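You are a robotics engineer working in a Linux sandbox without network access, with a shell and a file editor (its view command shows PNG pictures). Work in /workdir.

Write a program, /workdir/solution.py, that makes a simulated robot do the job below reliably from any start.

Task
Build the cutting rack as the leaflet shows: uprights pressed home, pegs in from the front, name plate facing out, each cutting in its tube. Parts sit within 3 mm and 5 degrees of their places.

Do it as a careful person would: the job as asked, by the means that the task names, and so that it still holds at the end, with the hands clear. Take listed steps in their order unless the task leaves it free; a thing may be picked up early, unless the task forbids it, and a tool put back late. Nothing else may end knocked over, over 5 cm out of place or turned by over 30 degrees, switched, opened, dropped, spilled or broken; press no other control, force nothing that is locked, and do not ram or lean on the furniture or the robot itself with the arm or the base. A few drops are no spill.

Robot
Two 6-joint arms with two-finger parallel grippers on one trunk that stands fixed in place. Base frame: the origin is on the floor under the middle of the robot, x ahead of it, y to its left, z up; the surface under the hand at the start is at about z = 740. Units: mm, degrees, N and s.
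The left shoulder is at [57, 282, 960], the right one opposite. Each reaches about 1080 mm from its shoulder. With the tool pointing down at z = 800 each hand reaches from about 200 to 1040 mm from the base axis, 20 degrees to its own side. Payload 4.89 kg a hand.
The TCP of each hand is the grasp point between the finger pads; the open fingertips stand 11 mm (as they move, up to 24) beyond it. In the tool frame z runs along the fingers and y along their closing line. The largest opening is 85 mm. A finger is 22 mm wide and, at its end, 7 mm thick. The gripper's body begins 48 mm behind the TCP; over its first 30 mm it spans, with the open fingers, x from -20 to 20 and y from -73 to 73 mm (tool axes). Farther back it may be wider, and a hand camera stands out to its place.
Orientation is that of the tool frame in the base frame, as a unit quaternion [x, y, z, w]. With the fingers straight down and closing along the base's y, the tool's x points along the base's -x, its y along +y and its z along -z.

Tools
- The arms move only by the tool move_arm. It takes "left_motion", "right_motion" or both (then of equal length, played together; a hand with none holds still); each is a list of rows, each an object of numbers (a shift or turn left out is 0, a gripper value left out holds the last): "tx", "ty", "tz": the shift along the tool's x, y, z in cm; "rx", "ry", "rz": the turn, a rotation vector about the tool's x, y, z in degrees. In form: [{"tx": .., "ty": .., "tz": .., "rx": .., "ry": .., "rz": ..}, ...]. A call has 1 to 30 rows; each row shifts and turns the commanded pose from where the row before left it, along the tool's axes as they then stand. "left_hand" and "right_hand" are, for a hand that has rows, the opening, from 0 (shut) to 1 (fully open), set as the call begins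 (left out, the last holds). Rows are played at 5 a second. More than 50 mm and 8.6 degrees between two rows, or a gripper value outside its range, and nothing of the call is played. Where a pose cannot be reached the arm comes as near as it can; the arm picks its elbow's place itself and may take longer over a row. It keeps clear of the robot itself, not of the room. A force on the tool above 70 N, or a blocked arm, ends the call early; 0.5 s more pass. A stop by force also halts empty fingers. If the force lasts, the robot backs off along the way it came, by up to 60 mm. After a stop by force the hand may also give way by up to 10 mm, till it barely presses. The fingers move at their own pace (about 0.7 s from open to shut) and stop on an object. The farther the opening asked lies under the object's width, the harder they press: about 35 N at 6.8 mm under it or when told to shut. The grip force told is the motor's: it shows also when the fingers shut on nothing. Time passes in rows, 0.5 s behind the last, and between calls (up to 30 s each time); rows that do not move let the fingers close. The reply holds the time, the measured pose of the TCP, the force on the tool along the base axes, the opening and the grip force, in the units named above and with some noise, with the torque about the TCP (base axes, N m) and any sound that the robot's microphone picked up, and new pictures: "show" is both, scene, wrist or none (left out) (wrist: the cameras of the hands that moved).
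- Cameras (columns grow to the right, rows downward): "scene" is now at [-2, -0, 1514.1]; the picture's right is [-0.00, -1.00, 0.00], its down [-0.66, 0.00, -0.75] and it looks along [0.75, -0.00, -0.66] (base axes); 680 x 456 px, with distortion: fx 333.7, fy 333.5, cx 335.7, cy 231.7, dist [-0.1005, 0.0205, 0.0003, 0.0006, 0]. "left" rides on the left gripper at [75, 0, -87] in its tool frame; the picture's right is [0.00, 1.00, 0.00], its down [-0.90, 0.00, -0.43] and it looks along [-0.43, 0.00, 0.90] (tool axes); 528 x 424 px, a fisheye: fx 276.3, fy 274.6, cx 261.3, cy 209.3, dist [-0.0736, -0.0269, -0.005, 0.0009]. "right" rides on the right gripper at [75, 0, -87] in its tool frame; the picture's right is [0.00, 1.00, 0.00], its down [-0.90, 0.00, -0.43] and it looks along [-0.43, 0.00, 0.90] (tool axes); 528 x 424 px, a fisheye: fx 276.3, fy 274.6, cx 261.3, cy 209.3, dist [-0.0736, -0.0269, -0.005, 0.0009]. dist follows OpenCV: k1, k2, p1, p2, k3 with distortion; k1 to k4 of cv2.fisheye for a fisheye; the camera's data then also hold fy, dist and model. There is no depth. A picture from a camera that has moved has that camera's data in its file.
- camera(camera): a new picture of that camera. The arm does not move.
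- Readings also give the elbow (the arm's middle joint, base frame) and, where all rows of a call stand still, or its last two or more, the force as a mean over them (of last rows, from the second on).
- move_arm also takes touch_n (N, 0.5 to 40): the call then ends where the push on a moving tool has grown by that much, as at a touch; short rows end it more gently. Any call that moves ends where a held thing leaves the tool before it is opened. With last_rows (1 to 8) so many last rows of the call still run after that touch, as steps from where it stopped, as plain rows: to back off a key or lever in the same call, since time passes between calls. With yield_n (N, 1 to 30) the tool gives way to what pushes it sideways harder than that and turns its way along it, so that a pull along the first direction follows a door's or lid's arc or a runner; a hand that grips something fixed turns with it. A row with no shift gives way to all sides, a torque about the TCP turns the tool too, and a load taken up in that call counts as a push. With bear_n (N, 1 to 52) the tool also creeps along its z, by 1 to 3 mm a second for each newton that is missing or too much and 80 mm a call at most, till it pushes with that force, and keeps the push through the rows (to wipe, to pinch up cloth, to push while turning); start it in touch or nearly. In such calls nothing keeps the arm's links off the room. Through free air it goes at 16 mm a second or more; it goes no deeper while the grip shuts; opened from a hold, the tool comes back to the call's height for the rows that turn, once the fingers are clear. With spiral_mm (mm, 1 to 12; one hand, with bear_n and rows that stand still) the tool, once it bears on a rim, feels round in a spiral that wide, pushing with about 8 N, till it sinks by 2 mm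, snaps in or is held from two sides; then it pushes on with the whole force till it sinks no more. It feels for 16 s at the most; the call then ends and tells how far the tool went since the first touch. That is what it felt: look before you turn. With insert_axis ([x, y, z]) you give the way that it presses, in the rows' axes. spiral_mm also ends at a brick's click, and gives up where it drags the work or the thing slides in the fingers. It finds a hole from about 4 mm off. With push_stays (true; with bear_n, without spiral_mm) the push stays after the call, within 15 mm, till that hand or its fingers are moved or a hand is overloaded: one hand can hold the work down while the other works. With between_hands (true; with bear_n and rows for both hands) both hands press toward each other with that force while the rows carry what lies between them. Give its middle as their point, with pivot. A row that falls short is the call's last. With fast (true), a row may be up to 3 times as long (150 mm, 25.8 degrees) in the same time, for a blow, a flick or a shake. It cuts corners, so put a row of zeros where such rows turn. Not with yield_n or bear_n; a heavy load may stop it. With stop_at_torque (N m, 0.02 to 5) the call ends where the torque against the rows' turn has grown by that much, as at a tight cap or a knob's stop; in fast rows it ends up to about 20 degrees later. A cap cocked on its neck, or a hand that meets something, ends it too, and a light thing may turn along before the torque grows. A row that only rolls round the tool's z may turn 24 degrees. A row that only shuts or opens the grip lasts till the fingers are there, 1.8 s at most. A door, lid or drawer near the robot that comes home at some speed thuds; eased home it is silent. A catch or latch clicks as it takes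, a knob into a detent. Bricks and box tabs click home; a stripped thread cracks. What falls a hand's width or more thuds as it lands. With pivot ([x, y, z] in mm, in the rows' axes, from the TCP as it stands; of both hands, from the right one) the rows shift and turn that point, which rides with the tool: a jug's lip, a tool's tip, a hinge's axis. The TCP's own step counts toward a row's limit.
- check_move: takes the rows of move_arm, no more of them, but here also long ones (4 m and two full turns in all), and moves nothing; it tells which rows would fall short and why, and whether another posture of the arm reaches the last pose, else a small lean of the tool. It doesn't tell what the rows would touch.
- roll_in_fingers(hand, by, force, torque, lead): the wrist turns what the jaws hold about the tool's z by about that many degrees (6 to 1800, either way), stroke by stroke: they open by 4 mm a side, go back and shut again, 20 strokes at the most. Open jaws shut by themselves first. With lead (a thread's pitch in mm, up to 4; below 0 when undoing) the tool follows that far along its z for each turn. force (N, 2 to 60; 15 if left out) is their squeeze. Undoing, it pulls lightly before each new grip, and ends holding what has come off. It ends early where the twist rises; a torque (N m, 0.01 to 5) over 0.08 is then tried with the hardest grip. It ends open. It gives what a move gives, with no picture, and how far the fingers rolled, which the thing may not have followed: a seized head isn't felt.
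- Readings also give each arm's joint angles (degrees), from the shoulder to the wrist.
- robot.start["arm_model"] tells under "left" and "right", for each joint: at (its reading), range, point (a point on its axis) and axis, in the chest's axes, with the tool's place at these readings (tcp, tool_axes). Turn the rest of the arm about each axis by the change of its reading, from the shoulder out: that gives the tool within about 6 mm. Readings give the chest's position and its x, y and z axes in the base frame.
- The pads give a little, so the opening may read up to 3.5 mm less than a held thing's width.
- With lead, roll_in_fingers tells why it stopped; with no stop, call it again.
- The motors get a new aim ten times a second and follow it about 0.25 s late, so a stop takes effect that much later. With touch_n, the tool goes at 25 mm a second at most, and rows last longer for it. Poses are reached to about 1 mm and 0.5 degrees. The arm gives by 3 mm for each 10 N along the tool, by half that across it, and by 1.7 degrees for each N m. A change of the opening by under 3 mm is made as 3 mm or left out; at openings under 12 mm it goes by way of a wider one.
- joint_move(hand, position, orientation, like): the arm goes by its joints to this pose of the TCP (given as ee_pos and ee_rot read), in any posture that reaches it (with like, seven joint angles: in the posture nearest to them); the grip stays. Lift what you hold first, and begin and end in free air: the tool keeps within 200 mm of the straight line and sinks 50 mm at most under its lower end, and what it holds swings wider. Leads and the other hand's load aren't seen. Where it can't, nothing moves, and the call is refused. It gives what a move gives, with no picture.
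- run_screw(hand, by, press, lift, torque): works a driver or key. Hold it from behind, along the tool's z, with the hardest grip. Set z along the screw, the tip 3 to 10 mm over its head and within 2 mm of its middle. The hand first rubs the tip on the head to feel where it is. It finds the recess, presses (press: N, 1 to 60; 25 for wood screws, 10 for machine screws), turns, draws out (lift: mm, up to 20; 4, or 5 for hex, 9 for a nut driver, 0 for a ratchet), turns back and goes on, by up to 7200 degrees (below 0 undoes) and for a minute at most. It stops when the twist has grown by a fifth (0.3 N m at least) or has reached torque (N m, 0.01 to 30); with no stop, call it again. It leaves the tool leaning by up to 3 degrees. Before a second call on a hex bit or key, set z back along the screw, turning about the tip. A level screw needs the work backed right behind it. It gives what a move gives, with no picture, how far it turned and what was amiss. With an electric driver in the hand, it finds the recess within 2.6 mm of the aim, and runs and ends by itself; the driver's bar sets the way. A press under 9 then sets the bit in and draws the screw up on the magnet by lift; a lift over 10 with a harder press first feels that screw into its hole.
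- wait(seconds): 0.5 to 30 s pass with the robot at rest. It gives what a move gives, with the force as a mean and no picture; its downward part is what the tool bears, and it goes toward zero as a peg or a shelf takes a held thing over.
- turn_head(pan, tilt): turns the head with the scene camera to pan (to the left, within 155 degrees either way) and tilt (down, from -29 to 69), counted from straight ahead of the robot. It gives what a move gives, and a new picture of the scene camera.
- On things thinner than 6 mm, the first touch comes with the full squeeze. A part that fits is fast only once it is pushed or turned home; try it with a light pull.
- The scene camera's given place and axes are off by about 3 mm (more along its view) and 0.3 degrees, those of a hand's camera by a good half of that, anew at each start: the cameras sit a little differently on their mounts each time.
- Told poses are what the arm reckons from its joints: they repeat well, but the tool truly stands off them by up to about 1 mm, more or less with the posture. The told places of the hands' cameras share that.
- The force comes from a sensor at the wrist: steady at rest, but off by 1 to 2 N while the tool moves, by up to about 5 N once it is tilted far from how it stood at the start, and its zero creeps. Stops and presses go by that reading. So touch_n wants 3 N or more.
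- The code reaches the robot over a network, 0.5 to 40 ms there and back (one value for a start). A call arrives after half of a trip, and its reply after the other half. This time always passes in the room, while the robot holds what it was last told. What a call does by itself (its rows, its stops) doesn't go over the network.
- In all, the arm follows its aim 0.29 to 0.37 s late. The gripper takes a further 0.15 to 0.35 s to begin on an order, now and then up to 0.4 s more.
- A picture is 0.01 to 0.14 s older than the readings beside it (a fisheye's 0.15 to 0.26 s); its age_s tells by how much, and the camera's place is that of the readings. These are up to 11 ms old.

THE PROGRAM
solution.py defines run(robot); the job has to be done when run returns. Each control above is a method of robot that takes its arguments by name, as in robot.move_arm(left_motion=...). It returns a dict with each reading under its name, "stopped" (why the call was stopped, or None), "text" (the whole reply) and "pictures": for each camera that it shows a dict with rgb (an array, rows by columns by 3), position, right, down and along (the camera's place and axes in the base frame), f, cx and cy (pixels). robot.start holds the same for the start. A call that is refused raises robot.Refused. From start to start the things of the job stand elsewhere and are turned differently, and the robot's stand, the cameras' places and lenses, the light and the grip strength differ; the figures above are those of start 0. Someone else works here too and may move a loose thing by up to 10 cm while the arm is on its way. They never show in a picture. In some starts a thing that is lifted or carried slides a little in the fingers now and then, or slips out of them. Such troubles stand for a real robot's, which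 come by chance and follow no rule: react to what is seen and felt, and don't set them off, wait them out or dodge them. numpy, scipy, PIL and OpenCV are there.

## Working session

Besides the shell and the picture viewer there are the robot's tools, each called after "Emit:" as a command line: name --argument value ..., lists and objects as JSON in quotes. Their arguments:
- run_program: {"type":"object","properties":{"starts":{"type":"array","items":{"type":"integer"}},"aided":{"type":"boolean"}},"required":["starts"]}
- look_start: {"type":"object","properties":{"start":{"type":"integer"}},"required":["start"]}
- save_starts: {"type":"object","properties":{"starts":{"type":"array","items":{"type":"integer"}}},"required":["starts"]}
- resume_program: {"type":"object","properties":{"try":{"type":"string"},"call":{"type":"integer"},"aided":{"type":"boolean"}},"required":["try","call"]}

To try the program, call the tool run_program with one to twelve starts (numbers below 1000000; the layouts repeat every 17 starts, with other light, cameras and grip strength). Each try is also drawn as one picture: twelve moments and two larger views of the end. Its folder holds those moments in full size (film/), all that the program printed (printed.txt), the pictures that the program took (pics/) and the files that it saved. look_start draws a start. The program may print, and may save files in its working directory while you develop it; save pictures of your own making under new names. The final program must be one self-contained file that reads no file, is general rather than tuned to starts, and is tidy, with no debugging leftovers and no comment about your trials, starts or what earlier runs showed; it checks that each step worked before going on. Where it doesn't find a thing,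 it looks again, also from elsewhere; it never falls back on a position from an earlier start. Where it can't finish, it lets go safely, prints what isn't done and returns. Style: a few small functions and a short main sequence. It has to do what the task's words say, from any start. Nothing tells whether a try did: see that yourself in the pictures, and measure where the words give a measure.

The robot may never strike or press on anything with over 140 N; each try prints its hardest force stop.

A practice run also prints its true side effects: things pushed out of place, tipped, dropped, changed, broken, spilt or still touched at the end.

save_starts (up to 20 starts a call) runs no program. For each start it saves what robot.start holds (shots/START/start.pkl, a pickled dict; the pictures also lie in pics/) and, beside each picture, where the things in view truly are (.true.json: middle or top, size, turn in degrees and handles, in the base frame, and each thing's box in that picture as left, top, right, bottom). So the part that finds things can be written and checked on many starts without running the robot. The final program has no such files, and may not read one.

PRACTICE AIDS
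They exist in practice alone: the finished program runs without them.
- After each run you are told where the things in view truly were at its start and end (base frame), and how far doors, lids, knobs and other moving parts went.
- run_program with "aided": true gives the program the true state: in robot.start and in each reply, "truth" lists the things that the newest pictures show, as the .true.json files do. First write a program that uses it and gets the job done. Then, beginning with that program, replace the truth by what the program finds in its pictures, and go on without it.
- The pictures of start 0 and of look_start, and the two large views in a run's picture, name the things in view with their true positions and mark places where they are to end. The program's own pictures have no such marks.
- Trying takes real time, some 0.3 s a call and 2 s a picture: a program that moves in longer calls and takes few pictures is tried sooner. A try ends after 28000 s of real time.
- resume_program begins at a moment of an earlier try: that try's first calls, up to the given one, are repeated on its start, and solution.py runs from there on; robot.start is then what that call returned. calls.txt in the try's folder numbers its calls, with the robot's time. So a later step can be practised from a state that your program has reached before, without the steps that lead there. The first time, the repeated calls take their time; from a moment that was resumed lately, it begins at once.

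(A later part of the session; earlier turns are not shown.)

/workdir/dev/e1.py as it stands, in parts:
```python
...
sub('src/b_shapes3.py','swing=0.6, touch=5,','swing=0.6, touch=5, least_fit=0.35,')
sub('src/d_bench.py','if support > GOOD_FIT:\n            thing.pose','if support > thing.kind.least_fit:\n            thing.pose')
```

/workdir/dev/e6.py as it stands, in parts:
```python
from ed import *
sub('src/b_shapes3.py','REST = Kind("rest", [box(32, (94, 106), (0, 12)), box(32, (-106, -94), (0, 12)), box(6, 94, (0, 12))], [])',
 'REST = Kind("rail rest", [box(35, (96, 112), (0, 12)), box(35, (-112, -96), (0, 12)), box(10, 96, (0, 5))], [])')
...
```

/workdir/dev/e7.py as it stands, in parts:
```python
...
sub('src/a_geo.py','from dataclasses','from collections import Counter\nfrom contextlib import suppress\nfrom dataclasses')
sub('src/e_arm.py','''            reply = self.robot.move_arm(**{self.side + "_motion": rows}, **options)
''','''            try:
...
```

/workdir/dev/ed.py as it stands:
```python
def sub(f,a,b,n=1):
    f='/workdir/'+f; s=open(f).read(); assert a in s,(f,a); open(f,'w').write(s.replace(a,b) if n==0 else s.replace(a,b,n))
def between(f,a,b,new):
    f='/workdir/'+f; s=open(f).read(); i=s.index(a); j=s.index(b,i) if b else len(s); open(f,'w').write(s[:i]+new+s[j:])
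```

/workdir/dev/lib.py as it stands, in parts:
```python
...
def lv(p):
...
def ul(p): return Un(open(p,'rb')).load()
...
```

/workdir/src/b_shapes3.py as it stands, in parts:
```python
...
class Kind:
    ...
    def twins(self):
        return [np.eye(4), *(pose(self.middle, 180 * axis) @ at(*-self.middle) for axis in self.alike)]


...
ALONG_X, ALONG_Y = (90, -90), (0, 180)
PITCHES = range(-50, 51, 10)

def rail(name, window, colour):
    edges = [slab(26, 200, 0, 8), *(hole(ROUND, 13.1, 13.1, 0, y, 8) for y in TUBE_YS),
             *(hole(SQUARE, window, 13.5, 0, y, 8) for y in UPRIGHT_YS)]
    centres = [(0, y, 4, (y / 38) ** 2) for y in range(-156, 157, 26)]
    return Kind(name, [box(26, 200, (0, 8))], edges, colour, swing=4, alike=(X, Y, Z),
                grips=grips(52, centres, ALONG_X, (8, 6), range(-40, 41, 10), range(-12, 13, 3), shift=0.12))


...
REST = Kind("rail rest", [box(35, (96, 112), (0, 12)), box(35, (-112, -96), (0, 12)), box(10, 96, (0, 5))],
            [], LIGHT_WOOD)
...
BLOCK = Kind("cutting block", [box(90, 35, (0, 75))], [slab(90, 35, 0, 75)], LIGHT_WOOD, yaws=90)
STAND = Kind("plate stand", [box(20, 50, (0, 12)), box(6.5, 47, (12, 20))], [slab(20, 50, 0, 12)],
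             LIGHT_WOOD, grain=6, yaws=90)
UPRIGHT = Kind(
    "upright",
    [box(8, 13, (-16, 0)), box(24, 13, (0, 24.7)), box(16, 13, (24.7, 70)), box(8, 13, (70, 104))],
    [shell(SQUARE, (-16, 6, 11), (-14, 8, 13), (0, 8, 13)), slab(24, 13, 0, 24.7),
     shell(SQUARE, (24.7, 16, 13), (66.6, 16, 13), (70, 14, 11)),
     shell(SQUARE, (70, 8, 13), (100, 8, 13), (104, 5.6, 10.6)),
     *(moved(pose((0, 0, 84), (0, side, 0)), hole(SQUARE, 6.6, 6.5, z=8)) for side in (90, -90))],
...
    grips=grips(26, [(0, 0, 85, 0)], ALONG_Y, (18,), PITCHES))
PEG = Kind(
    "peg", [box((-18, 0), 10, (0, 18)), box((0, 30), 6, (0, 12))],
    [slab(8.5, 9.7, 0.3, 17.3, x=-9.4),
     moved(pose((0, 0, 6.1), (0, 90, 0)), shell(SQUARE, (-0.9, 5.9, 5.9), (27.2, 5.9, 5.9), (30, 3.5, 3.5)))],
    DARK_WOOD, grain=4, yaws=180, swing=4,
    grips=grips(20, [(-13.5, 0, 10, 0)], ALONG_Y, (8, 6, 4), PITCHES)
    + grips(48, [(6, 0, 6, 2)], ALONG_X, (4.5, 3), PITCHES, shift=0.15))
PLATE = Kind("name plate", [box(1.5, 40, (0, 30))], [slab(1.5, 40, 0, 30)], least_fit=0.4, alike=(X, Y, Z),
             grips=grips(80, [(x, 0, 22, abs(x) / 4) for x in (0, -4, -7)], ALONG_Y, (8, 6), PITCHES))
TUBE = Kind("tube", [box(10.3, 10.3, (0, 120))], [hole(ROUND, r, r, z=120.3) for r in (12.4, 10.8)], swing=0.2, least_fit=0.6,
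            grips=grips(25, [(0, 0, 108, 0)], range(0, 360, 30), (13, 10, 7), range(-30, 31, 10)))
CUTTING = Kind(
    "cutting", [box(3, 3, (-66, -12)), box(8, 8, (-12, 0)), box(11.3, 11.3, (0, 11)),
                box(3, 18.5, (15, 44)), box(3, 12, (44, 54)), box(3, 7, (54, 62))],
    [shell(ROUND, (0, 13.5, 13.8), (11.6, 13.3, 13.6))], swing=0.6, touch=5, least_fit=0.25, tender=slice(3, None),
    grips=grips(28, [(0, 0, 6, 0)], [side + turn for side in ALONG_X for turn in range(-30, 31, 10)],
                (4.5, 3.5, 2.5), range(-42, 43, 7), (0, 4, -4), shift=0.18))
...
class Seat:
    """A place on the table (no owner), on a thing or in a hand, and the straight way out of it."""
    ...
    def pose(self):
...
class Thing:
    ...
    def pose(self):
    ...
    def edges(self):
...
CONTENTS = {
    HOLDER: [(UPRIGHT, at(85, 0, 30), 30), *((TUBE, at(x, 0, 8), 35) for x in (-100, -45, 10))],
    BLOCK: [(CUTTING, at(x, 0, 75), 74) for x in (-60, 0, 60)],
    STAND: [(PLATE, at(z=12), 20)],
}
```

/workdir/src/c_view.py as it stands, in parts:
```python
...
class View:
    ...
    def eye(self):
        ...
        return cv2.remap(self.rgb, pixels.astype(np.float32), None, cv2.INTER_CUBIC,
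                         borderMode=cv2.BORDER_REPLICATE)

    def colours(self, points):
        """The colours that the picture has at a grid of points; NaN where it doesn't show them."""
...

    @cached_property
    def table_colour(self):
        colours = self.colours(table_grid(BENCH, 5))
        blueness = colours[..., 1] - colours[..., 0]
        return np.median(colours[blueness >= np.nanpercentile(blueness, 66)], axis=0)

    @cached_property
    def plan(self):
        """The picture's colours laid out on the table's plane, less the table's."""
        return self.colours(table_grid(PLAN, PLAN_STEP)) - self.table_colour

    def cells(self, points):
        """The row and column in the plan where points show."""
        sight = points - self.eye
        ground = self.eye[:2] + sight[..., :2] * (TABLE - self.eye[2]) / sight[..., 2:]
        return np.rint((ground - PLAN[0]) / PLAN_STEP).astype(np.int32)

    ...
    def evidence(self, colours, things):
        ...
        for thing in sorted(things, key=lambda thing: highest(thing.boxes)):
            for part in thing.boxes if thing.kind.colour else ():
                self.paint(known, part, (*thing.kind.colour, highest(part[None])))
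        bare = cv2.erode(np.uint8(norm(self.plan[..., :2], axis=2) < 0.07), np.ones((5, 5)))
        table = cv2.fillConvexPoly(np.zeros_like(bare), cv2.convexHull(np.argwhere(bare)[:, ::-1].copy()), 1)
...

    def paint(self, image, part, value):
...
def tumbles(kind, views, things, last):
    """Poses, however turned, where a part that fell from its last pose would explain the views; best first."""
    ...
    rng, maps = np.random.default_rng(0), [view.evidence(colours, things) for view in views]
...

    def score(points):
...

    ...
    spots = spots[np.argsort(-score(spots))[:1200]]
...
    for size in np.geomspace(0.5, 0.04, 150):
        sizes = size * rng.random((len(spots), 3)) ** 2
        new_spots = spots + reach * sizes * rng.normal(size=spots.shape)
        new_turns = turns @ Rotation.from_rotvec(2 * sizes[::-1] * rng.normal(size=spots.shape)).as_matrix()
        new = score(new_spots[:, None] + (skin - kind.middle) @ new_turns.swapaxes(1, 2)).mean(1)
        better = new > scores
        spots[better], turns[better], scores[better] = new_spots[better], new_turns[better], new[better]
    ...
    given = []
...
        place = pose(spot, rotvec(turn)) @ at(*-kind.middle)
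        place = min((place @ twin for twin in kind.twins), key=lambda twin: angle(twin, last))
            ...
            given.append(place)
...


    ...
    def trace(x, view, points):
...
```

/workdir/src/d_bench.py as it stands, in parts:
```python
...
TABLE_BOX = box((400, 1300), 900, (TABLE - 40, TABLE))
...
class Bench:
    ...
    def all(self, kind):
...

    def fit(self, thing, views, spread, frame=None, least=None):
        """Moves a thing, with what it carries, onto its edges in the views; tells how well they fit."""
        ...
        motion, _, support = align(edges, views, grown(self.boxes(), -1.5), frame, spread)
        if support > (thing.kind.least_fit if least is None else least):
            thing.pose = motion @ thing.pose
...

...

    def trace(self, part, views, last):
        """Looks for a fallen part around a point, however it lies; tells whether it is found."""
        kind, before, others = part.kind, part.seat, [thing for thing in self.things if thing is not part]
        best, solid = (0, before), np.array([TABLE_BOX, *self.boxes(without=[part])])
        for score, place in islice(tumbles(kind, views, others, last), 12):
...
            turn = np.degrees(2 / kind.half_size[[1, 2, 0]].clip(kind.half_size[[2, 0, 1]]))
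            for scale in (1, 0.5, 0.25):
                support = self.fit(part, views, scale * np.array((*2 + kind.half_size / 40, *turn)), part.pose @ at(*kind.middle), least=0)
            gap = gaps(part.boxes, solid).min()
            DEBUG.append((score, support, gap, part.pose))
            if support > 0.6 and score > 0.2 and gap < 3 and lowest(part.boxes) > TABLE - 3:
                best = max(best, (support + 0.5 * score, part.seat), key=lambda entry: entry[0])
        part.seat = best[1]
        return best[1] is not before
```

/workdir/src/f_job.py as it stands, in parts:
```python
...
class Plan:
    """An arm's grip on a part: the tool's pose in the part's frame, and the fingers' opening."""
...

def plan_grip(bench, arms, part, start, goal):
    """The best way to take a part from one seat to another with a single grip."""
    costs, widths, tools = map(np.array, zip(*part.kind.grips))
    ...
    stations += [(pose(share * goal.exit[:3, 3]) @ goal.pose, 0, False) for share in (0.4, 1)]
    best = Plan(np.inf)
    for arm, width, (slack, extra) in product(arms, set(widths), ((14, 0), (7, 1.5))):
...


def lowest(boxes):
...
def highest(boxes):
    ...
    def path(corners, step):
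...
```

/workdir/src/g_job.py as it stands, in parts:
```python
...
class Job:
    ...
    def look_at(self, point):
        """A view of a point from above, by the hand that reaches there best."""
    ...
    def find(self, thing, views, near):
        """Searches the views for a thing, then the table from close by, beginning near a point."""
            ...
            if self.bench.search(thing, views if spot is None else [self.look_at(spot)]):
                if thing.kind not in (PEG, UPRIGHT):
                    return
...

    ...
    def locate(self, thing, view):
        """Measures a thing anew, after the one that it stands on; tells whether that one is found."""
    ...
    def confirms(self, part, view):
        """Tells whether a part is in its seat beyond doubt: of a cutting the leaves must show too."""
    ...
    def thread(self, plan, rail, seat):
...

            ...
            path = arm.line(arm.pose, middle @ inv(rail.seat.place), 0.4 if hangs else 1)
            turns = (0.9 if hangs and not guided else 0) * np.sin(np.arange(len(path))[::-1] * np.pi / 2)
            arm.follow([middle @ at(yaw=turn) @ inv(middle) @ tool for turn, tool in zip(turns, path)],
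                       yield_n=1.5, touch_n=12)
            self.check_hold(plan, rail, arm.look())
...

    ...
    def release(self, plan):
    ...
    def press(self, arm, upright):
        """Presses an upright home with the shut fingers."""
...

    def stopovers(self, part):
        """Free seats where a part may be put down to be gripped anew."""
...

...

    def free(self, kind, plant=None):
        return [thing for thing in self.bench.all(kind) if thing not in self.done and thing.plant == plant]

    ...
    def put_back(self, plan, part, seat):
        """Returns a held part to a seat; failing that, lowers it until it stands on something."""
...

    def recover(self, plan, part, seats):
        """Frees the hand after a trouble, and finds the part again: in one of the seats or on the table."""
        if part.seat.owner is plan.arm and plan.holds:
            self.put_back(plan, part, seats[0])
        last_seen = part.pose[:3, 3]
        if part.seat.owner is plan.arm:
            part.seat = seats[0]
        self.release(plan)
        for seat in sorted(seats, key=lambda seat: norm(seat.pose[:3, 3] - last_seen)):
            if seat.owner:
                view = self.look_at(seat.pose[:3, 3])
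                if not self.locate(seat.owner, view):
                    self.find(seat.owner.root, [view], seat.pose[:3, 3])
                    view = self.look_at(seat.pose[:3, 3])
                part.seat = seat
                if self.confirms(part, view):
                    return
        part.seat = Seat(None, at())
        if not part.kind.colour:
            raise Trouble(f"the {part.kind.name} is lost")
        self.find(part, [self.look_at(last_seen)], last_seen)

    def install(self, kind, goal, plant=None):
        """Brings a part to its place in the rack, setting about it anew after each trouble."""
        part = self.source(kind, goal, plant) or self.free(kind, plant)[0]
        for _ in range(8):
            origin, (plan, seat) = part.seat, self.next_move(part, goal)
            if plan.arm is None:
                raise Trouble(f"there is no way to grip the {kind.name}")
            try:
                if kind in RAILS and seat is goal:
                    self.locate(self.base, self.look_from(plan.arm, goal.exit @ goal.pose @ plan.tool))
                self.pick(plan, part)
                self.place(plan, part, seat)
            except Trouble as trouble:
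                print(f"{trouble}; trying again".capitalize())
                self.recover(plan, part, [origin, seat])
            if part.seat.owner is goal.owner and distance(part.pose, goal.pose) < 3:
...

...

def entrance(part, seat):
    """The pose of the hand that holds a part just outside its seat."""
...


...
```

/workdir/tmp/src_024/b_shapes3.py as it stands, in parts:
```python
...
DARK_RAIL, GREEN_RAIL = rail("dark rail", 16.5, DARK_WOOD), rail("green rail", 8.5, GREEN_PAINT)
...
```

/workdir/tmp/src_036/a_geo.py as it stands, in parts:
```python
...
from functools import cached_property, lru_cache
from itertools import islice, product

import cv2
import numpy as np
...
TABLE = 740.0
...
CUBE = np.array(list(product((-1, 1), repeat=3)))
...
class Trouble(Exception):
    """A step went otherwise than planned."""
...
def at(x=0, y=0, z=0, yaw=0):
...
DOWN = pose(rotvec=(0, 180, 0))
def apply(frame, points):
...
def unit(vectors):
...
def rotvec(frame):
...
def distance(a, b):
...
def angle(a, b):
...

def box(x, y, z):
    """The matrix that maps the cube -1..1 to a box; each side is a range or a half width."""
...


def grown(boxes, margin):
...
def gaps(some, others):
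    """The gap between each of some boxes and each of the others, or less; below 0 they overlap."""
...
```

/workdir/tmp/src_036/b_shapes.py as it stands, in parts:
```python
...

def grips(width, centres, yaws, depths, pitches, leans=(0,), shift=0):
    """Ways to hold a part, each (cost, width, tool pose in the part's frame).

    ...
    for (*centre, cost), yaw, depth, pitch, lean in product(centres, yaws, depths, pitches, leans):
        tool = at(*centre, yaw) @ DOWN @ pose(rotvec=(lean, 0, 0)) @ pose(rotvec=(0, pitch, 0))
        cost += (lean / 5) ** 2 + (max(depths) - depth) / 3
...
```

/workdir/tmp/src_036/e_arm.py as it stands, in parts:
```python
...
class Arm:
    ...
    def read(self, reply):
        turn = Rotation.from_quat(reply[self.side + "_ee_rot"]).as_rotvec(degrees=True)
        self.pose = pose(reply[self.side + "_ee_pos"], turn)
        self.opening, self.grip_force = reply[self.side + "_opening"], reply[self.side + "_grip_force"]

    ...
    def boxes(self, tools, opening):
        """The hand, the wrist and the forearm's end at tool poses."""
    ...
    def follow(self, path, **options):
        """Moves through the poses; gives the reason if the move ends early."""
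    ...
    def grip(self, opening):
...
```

View /workdir/tmp/a.png

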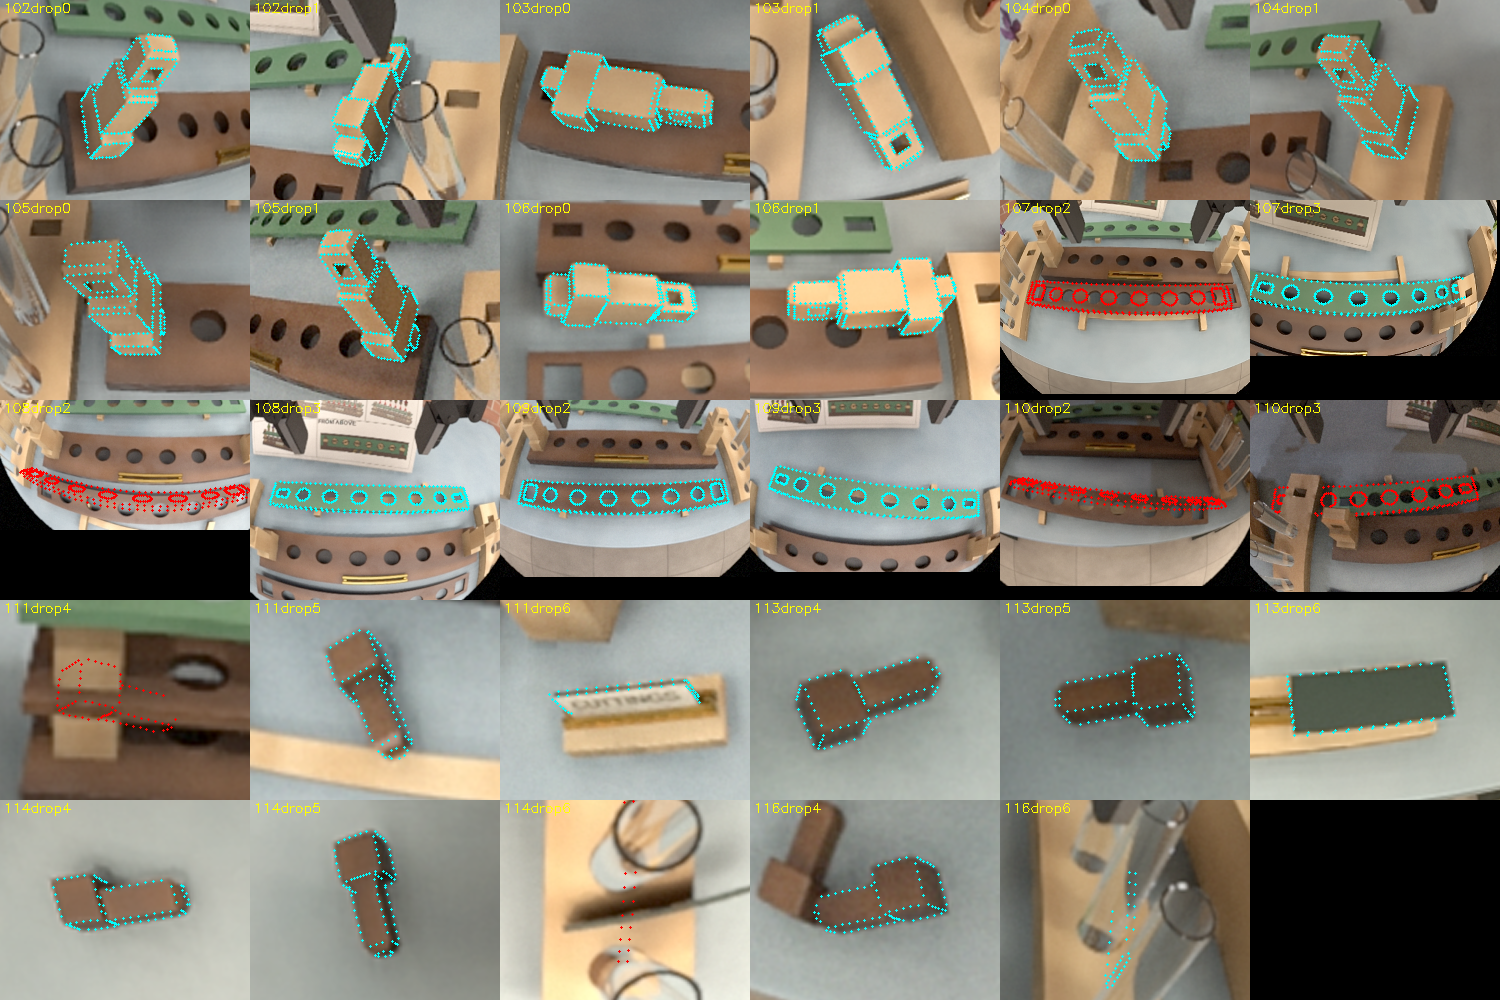

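```bash
cd /workdir/dev; export OMP_NUM_THREADS=1 OPENBLAS_NUM_THREADS=1; python3 - <<'EOF'
from ed import *
C='src/c_view.py'
sub(C,'''            for part in thing.boxes if thing.kind.colour else ():
                self.paint(known, part, (*thing.kind.colour, highest(part[None])))
''','''            for part in grown(thing.boxes, 0 if thing.kind.colour else 3):
                self.paint(known, part, (*(thing.kind.colour or [np.nan] * 3), highest(part[None])))
''')
sub(C,'''    edges = rng.permutation(np.concatenate(kind.edges))[:60]
    skin = edges[:, 0] - edges[:, 2] - edges[:, 3]
    reach = norm(skin - kind.middle, axis=1).max()
''','''    points, along, face_a, face_b = rng.permutation(np.concatenate(kind.edges))[:80].swapaxes(0, 1)
    inward = np.where(face_b.any(1, keepdims=True), -face_a - face_b, 3 * np.cross(along, face_a))
    skin = points + inward - kind.middle
''')
between(C,'    turns, scores = Rotation.random','        better = new','''    turns, scores = Rotation.random(len(spots), rng).as_matrix(), np.full(len(spots), -np.inf)
    turns[::3] = last[:3, :3]
    for size in np.geomspace(30, 3, 150):
        steps = size * rng.normal(size=(2, *spots.shape)) * rng.random((2, *spots.shape)) ** 2
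        new_spots, new_turns = spots + steps[0], turns @ Rotation.from_rotvec(steps[1] / kind.levers).as_matrix()
        new = score(new_spots[:, None] + skin @ new_turns.swapaxes(1, 2)).mean(1)
''')
B='src/b_shapes3.py'
between(B,'''    @cached_property
    def middle''','''    @cached_property
    def twins''','''    @cached_property
    def corners(self):
        return np.concatenate([apply(part, CUBE) for part in self.boxes])

    @cached_property
    def middle(self):
        return (self.corners.min(0) + self.corners.max(0)) / 2

    @cached_property
    def levers(self):
        """How far it reaches from each axis through its middle."""
        return np.array([norm(np.cross(self.corners - self.middle, axis), axis=1).max() for axis in (X, Y, Z)])

''')
D='src/d_bench.py'
between(D,'            turn = np.degrees(2 /','            gap = gaps','''            for reach in (2.5, 1, 0.5):
                spread = reach * np.array((1, 1, 1, *np.degrees(1 / kind.levers)))
                support = self.fit(part, views, spread, part.pose @ at(*kind.middle), least=0)
''')
EOF
python3 -W ignore t25.py 026 027 028 2>&1 | tail -29 | cut -c1-135
```

```text
102drop0 uprig True 4s mid [859. 231. 810.] up [-0. -0.  1.] | 0:0.46/0.87/-14.2 3:0.41/0.88/-14.2 1:0.42/0.87/-14.2
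102drop1 uprig True 4s mid [ 930. -145.  770.] up [-1.    0.   -0.03] | 0:0.86/0.86/0.2 2:0.76/0.56/-7.2 1:0.82/0.52/-13.3
103drop0 uprig True 6s mid [824. 180. 778.] up [0. 1. 0.] | 0:0.66/0.82/0.2 7:0.59/0.82/0.3 1:0.65/0.46/-8.2
103drop1 uprig True 6s mid [ 772. -294.  760.] up [ 0.98 -0.01 -0.19] | 0:0.66/0.74/-1.0 4:0.57/0.74/-0.2 1:0.60/0.49/-2.4
104drop0 uprig True 3s mid [860. 203. 825.] up [-0. -0.  1.] | 0:0.77/0.86/0.6 1:0.68/0.52/-6.0
104drop1 uprig True 5s mid [ 901. -275.  815.] up [ 0. -0.  1.] | 0:0.42/0.84/-15.4 1:0.39/0.47/-15.9 2:0.39/0.41/-15.8
105drop0 uprig True 6s mid [775. 197. 817.] up [ 0.15 -0.22  0.96] | 0:0.40/0.82/-9.0 1:0.39/0.82/-9.0 10:0.33/0.44/-7.3
105drop1 uprig True 3s mid [ 776. -172.  825.] up [-0. -0.  1.] | 0:0.69/0.82/0.6 2:0.59/0.82/0.6 1:0.63/0.52/4.1
106drop0 uprig True 6s mid [717. 217. 760.] up [-0.98  0.05 -0.18] | 0:0.76/0.67/-0.7 2:0.67/0.55/-1.3 1:0.69/0.49/-2.4
106drop1 uprig True 6s mid [801. -66. 778.] up [ 0.01 -1.    0.01] | 2:0.66/0.77/0.1 7:0.62/0.46/-7.6 1:0.67/0.38/-7.4
107drop2 dark  True 7s mid [699. 157. 756.] up [-0.  0.  1.] | 0:0.86/0.97/-0.4 3:0.65/0.97/-0.4 4:0.62/0.97/-0.4
107drop3 green True 5s mid [836. 154. 763.] up [-0.23 -0.01  0.97] | 0:0.73/0.97/-0.1 3:0.63/0.81/-15.2 1:0.70/0.39/-10.1
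108drop2 dark  True 7s mid [790. 106. 752.] up [-0.02  0.04  1.  ] | 0:0.84/0.93/-0.9 1:0.64/0.93/-0.9 3:0.62/0.71/-11.0
108drop3 green True 7s mid [989.  94. 756.] up [-0.01  0.    1.  ] | 0:0.98/0.98/-0.4 1:0.86/0.98/-0.4 6:0.73/0.98/-0.4
109drop2 dark  True 7s mid [683. 142. 756.] up [-0.02  0.    1.  ] | 0:0.88/0.89/-1.0 3:0.61/0.89/-1.1 4:0.61/0.72/-20.1
109drop3 green True 7s mid [908. 142. 756.] up [-0.01 -0.    1.  ] | 0:0.89/0.95/-0.3 2:0.75/0.95/-0.3 5:0.69/0.78/-18.7
110drop2 dark  True 7s mid [717.   3. 755.] up [-0.02 -0.    1.  ] | 0:0.69/0.82/-1.0 9:0.43/0.63/-19.4 1:0.59/0.36/-9.2
110drop3 green True 6s mid [951.  -8. 762.] up [-0.01  0.05  1.  ] | 4:0.60/0.78/-0.5 9:0.58/0.61/-5.8 10:0.57/0.38/-1.0
111drop4 peg False 4s mid [780. 221. 883.] up [-0. -0.  1.] | 3:0.25/0.50/-9.8 4:0.25/0.49/-11.9 6:0.25/0.45/-14.7
111drop5 peg True 4s mid [711.  77. 749.] up [-0.06 -0.   -1.  ] | 2:0.78/0.76/-0.6 0:0.84/0.67/-1.4 1:0.81/0.68/-1.2
111drop6 name  True 4s mid [ 771. -393.  767.] up [0. 0. 1.] | 2:0.43/0.86/-7.8 0:0.52/0.75/-2.5 1:0.46/0.60/-1.7
113drop4 peg True 4s mid [699. 288. 747.] up [-0.23 -0.05 -0.97] | 2:0.74/0.84/-1.9 6:0.70/0.82/-1.5 0:0.80/0.76/-0.6
113drop5 peg True 5s mid [757. 380. 747.] up [-0.22  0.04 -0.98] | 4:0.78/0.80/-1.0 8:0.77/0.77/-1.6 1:0.81/0.72/-1.4
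113drop6 name  True 4s mid [ 702. -485.  761.] up [1.   0.01 0.03] | 0:0.82/0.91/-1.3 2:0.75/0.39/-0.7 1:0.78/0.36/0.5
114drop4 peg True 4s mid [680. 213. 748.] up [-0.13 -0.99  0.02] | 0:0.64/0.91/-1.0 3:0.54/0.88/-2.1 1:0.61/0.70/-0.9
114drop5 peg True 4s mid [656. 476. 748.] up [-0.2  -0.02 -0.98] | 1:0.60/0.90/-0.2 2:0.60/0.77/0.2 0:0.62/0.71/-1.0
114drop6 name  False 4s mid [ 722. -191.  920.] up [0. 0. 1.] | 4:0.53/0.42/6.6 0:0.57/0.39/-1.1 5:0.52/0.42/-6.9
116drop4 peg True 4s mid [596. 444. 750.] up [-0.12  0.99  0.05] | 1:0.56/0.79/-0.2 7:0.52/0.79/-0.2 3:0.55/0.77/0.1
116drop6 name  True 4s mid [658. -94. 755.] up [-0.01  0.01  1.  ] | 0:0.45/0.95/-0.1 1:0.31/0.62/-0.1 3:0.23/0.64/-4.2
```

```bash
cd /workdir/dev; export OMP_NUM_THREADS=1 OPENBLAS_NUM_THREADS=1; python3 - <<'EOF'
from ed import *
A,B1,B,C,D,F,G=['src/'+n+'.py' for n in 'a_geo b_shapes b_shapes3 c_view d_bench f_job g_job'.split()]
sub(A,'''def box(x, y, z):''','''def turn(rotvec, centre):
    return pose(centre, rotvec) @ pose(np.negative(centre))


def box(x, y, z):''')
sub(B,"*(pose(self.middle, 180 * axis) @ at(*-self.middle) for axis in self.alike)","*(turn(180 * axis, self.middle) for axis in self.alike)")
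sub(B1,'''def grips(width, centres, yaws, depths, pitches, leans=(0,), shift=0):''','''def grips(width, centres, yaws, depths, pitches, leans=(0,), shift=0, frame=np.eye(4)):''')
sub(B1,'tool = at(*centre, yaw) @ DOWN','tool = frame @ at(*centre, yaw) @ DOWN')
sub(B,'''                grips=grips(52, centres, ALONG_X, (8, 6), range(-40, 41, 10), range(-12, 13, 3), shift=0.12))''',
'''                grips=grips(52, centres, ALONG_X, (8, 6), range(-40, 41, 10), range(-12, 13, 3), shift=0.12)
                + grips(52, [(0, y, z, cost + 8) for _, y, z, cost in centres], ALONG_X, (3, 1.5), (0,), (-6, 0, 6)))''')
sub(B,'''    grips=grips(26, [(0, 0, 85, 0)], ALONG_Y, (18,), PITCHES))''','''    grips=grips(26, [(0, 0, 85, 0)], ALONG_Y, (18,), PITCHES)
    + grips(26, [(0, 0, 50, 8)], ALONG_Y, (8, 4), STEEP) + grips(32, [(0, 0, 50, 8)], ALONG_X, (8, 4), STEEP))''')
sub(B,'PITCHES = range(-50, 51, 10)','PITCHES, STEEP = range(-50, 51, 10), [side * pitch for side in (1, -1) for pitch in range(35, 121, 5)]')
sub(B,'''    + grips(48, [(6, 0, 6, 2)], ALONG_X, (4.5, 3), PITCHES, shift=0.15))''','''    + grips(48, [(6, 0, 6, 2)], ALONG_X, (4.5, 3), PITCHES, shift=0.15)
    + [way for roll in (0, 90, 180, 270)
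       for way in grips(18 if roll % 180 else 20, [(-9, 0, 9, 8)], ALONG_Y, (0, -1.5), range(-55, 56, 5),
                        frame=turn((roll, 0, 0), (0, 0, 9)))])''')
sub(B,'''ALONG_Y, (8, 6), PITCHES))
TUBE''','''ALONG_Y, (8, 6), PITCHES)
             + grips(80, [(0, 0, 22, 8)], ALONG_Y, (0.6,), (-45, 45), shift=-0.232))
TUBE''')
# finder
sub(C,'''    for value, spot, turn in zip(scores, spots, turns):
        place = pose(spot, rotvec(turn)) @ at(*-kind.middle)''','''    for spot, axes in zip(spots[scores > 0.2], turns):
        place = pose(spot, rotvec(axes)) @ at(*-kind.middle)''')
sub(C,'yield value, place','yield place')
between(D,'    def trace(self',None,'''    def trace(self, part, views, last):
        """Looks for a part that fell from its last pose, however it lies; tells whether it is found."""
        kind, others = part.kind, [thing for thing in self.things if thing is not part]
        solid = np.array([TABLE_BOX, *self.boxes(without=[part])])

        def refined(place):
            part.seat = Seat(None, place)
            for reach in (2.5, 1, 0.5):
                spread = reach * np.array((1, 1, 1, *np.degrees(1 / kind.levers)))
                support = self.fit(part, views, spread, part.pose @ at(*kind.middle), least_fit=0)
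            rests = gaps(part.boxes, solid).min() < 3 and lowest(part.boxes) > TABLE - 3
            return support * rests, part.pose

        fits = [(0, last), *map(refined, islice(tumbles(kind, views, others, last), 10))]
        best, long_axis = max(fits, key=itemgetter(0))[1], np.eye(3)[np.argmin(kind.levers)]
        fits += [refined(best @ turn(roll * long_axis, kind.middle)) for roll in (90, 180, 270) if kind is PEG]
        support, best = max(fits, key=itemgetter(0))
        part.seat = Seat(None, settled(kind, best, solid) if support > 0.6 else at())
        return support > 0.6


def settled(kind, place, solid):
    """The pose of a fallen part, made to lie flat and to touch what is under it where it nearly does."""
    axis = np.argmax(abs(place[2, :3]))
    lean = np.cross(place[:3, axis] * np.sign(place[2, axis]), Z)
    flat = turn(np.degrees(lean), apply(place, kind.middle)) @ place
    if norm(apply(flat - place, kind.corners), axis=1).max() < 2.5:
        place = flat
    gap = gaps(place @ kind.boxes, solid).min()
    return at(z=-gap if gap > -3 else 0) @ place
''')
sub(D,'frame=None, least=None):','frame=None, least_fit=None):')
sub(D,'(thing.kind.least_fit if least is None else least)','(thing.kind.least_fit if least_fit is None else least_fit)')
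sub(A,'from itertools import islice, product\n','from itertools import islice, product\nfrom operator import itemgetter\n')
# planner
sub(F,'''def plan_grip(bench, arms, part, start, goal):
    """The best way to take a part from one seat to another with a single grip."""''','''def plan_grip(bench, arms, part, start, goal, limit=np.inf):
    """The best way to take a part from one seat to another with a single grip; no arm if none is under the limit."""''')
sub(F,'best = Plan(np.inf)','best = Plan(limit)')
between(G,'    def stopovers(self','    def free(self','''    def detours(self, part):
        """Rows of free seats where a part may be put down in turn, to be gripped anew."""
        kind, base = part.kind, self.base.pose
        if kind is CUTTING:
            seats = [Seat(tube, at(z=120), (0, 0, 74)) for tube in self.bench.all(TUBE)]
            seats += [Seat(block, place, (0, 0, rise)) for block in self.bench.all(BLOCK) for _, place, rise in CONTENTS[BLOCK]]
            return [[seat] for seat in seats if min(distance(seat.pose, t.pose) for t in self.bench.all(CUTTING)) > 20]
        if kind is GREEN_RAIL:
            return [[Seat(None, self.bench.all(REST)[0].pose @ at(z=12))]]
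        if kind is PLATE:
            return [[Seat(self.bench.all(STAND)[0], at(z=12, yaw=yaw), (0, 0, 20))] for yaw in (0, 180)]
        if kind is UPRIGHT:
            return [[Seat(None, base @ at(x, 0, z, yaw) @ pose(rotvec=(90, 0, 0)) @ at(z=-44, yaw=roll))]
                    for x, z, roll in ((8, 37, 0), (8, 37, 180), (20, 48, 90), (20, 48, -90)) for yaw in (0, 180)]
        if kind is PEG:
            flats = [Seat(None, base @ at(x, y)) for x in (-135, -90) for y in (-170, -55, 55, 170)]
            flats = [flat for flat in flats if gaps(flat.pose @ PEG.boxes, self.bench.boxes(without=[part])).min() > 9]
            on_head = pose((9, 0, 18), (0, -90, 0))
            return [[flat] for flat in flats] + [[Seat(None, flat.pose @ at(yaw=yaw) @ on_head), flat]
                                                 for flat in flats for yaw in (0, 90, -90)]
        return []

    def next_move(self, part, goal):
        """The plan for the part's next move and where that ends: at the goal or on the way there."""
        best = plan_grip(self.bench, self.arms, part, part.seat, goal)
        cost, end = best.cost, goal
        for seats in self.detours(part) if cost > 11 else ():
            if distance(seats[0].pose, goal.pose) > 20:
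                legs, allowed = [], cost - 4 * len(seats)
                for leg in zip([part.seat, *seats], [*seats, goal]):
                    legs.append(plan_grip(self.bench, self.arms, part, *leg, allowed))
                    if legs[-1].arm is None:
                        break
                    allowed = np.sqrt(allowed ** 2 - legs[-1].cost ** 2)
                else:
                    best, cost, end = legs[0], 4 * len(seats) + norm([leg.cost for leg in legs]), seats[0]
        return best, end

''')
between(G,'    def recover(self','    def install(self','''    def recover(self, plan, part, seats):
        """Frees the hand after a trouble, and finds the part again: in one of the seats or fallen."""
        if part.seat.owner is plan.arm and plan.holds:
            self.put_back(plan, part, seats[0])
        last = part.pose
        if part.seat.owner is plan.arm:
            part.seat = seats[0]
        self.release(plan)
        seats = sorted((seat for seat in seats if seat.owner), key=lambda seat: distance(seat.pose, last))
        if not any(self.sits_in(part, seat) for seat in seats):
            self.retrieve(part, last)
            near = (seat for seat in seats if distance(seat.pose, part.pose) < 2 and angle(seat.pose, part.pose) < 2)
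            part.seat = next(near, part.seat)
        if part.kind is UPRIGHT and part.seat.owner is self.base:
            self.press(plan.arm, part)

    def sits_in(self, part, seat):
        view = self.look_at(seat.pose[:3, 3])
        if not self.locate(seat.owner, view):
            self.find(seat.owner.root, [view], seat.pose[:3, 3])
            view = self.look_at(seat.pose[:3, 3])
        part.seat = seat
        return self.confirms(part, view)

    def retrieve(self, part, last):
        """Looks from five sides where a part was last, and then ever farther from there."""
        part.seat = Seat(None, at())
        spots = [self.base.pose @ at(x, y) for x in (-100, 110) for y in range(-440, 441, 220)]
        for spot in (last, *sorted(spots, key=lambda spot: distance(spot, last))) if part.kind not in (TUBE, CUTTING) else ():
            views = [self.look_at(spot[:3, 3] + (x, y, 0)) for x, y in ((0, 0), (0, 130), (110, 0), (0, -130), (-110, 0))]
            if self.bench.trace(part, views, pose(spot[:3, 3], rotvec(last))):
                twins = [part.pose @ twin for twin in part.kind.twins]
                part.pose = min(twins, key=lambda twin: (part.kind is PLATE and facing(twin, views) < 0, angle(twin, last)))
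                return
        raise Trouble(f"the {part.kind.name} is lost")

''')
sub(G,'''def entrance(part, seat):''','''def facing(plate, views):
    """Above 0 if a name plate at that pose has its light face where the views show it."""
    face = apply(plate, np.array([list(product((0,), range(-30, 31, 5), (12, 18, 24)))]))
    lights = [view.colours(face)[0, :, 2] - view.table_colour[2] + 0.6 for view in views]
    return np.nansum([light * (unit(face[0] - view.eye) @ plate[:3, 0]) for light, view in zip(lights, views)])


def entrance(part, seat):''')
sub(G,'''            arm.follow([seat.pose @ at(yaw=turn)''','''XX''') if 0 else None
sub(G,'''[middle @ at(yaw=turn) @ inv(middle) @ tool for turn, tool in zip(turns, path)],
                       yield_n''','''[turn(yaw * Z, middle[:3, 3]) @ tool for yaw, tool in zip(sways, path)], yield_n''')
sub(G,'turns = (0.9 if hangs','sways = (0.9 if hangs')
sub(G,'''                if thing.kind not in (PEG, UPRIGHT):''','''                if thing.kind is not PEG:''')
sub(B,'LIGHT_WOOD, grain=6, alike=(Z,),','LIGHT_WOOD, alike=(Z,),')
sub(B,'''[side + turn for side in ALONG_X for turn in range(-30, 31, 10)]''','''[side + yaw for side in ALONG_X for yaw in range(-30, 31, 10)]''')
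sub('src/e_arm.py','''        turn = Rotation.from_quat(reply[self.side + "_ee_rot"]).as_rotvec(degrees=True)
        self.pose = pose(reply[self.side + "_ee_pos"], turn)''','''        rotation = Rotation.from_quat(reply[self.side + "_ee_rot"])
        self.pose = pose(reply[self.side + "_ee_pos"], rotation.as_rotvec(degrees=True))''')
EOF
cat > t27.py <<'EOF'
from lib import *
import time
from multiprocessing import Pool
def one(f):
    j,kind,T,ids,n=ul(f); vs=[lv(f'{os.path.dirname(f)}/v{i}.pkl') for i in ids]; step=int(f[-5])
    L=[l for l in open(os.path.dirname(f)+'/log.txt') if 'INJECTED' in l and int(l[1:].split('|')[0])<n][-1].split(); T=pose([*map(float,L[-7:-4])],[*map(float,L[-3:])])
    p=Thing(kind,Seat(None,T)); j.bench.things.append(p); it=iter(vs); j.look_at=lambda x:next(it); name=f.split('/')[-2][9:]+f[-9:-4]
    try: j.retrieve(p,T)
    except StopIteration: return name+' not found'
    b=j.base; goal=[Seat(b,at(5,175,24),(0,0,28)),Seat(b,at(5,-175,24),(0,0,28)),Seat(b,at(5,0,48.7),(0,0,90)),Seat(b,at(5,0,94),(0,0,45)),Seat(b,at(-3,175,102.2),(-38,0,0)),Seat(b,at(-3,-175,102.2),(-38,0,0)),Seat(b,at(-32.5,0,24),(0,0,20))][step]
    out=f'{name} {kind.name[:5]} {apply(p.pose,kind.middle).round()} up {p.pose[2,:3].round(2)}'
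    for _ in range(4):
        t=time.time(); pl,s=j.next_move(p,goal)
        if not pl.arm: return out+f' NO WAY {time.time()-t:.0f}s'
        out+=f' | {pl.arm.side[0]} c{pl.cost:.0f} w{pl.width} {time.time()-t:.0f}s'; p.seat=s
        if s is goal: break
    return out
fs=sorted(sum((glob.glob(f'/workdir/runs/{a}*/drop*.pkl') for a in sys.argv[1:]),[]))
with Pool(2) as P: print('\n'.join(P.map(one,fs,1)))
EOF
time python3 -W ignore t27.py 026 027 028 2>&1 | tail -29 | cut -c1-150
```

```text
102drop0 uprig [859. 231. 810.] up [-0. -0.  1.] | l c0 w26 0s
102drop1 uprig [ 930. -145.  772.] up [-1.  0. -0.] | r c12 w26 0s | l c19 w26 0s
103drop0 uprig [824. 180. 777.] up [0. 1. 0.] | l c33 w32 0s
103drop1 uprig [ 772. -294.  761.] up [ 0.98 -0.01 -0.19] NO WAY 0s
104drop0 uprig [860. 203. 824.] up [-0. -0.  1.] | l c1 w26 0s
104drop1 uprig [ 901. -275.  815.] up [ 0. -0.  1.] | r c1 w26 0s
105drop0 uprig [775. 197. 817.] up [ 0.15 -0.22  0.96] | l c17 w32 0s
105drop1 uprig [ 776. -172.  824.] up [-0. -0.  1.] | r c0 w26 0s
106drop0 uprig [717. 217. 761.] up [-0.98  0.05 -0.18] NO WAY 0s
106drop1 uprig [801. -66. 777.] up [ 0. -1.  0.] NO WAY 0s
107drop2 dark  [699. 157. 756.] up [-0.  0.  1.] NO WAY 2s
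107drop3 green [836. 154. 763.] up [-0.23 -0.01  0.97] | l c8 w52 0s
108drop2 dark  [790. 106. 753.] up [-0.02  0.04  1.  ] | l c4 w52 1s
108drop3 green [989.  94. 756.] up [-0.  0.  1.] | l c13 w52 0s
109drop2 dark  [683. 142. 756.] up [-0.  0.  1.] | l c1 w52 0s
109drop3 green [908. 142. 756.] up [-0. -0.  1.] | l c2 w52 0s
110drop2 dark  [717.   3. 756.] up [-0. -0.  1.] | r c2 w52 0s
110drop3 green [951.  -8. 762.] up [-0.01  0.05  1.  ] | r c12 w52 0s
111drop4 not found
111drop5 peg [710.  76. 754.] up [0. 0. 1.] | l c3 w20 1s | r c2 w20 0s
111drop6 name  [ 771. -393.  767.] up [0. 0. 1.] | r c3 w80 0s
113drop4 peg [699. 288. 749.] up [-0.23 -0.05 -0.97] NO WAY 0s
113drop5 peg [757. 380. 748.] up [-0.22  0.04 -0.98] NO WAY 0s
113drop6 name  [ 702. -485.  762.] up [1. 0. 0.] | r c24 w80 0s | r c5 w80 0s
114drop4 peg [680. 213. 749.] up [-0.13 -0.99  0.02] NO WAY 1s
114drop5 peg [656. 476. 748.] up [-0.2  -0.02 -0.98] NO WAY 0s
114drop6 not found
116drop4 peg [596. 444. 750.] up [-0.12  0.99  0.05] NO WAY 1s
116drop6 name  [658. -94. 755.] up [-0.  0.  1.] | l c3 w80 0s
real	1m21.344s
user	2m36.397s
sys	0m3.326s
```

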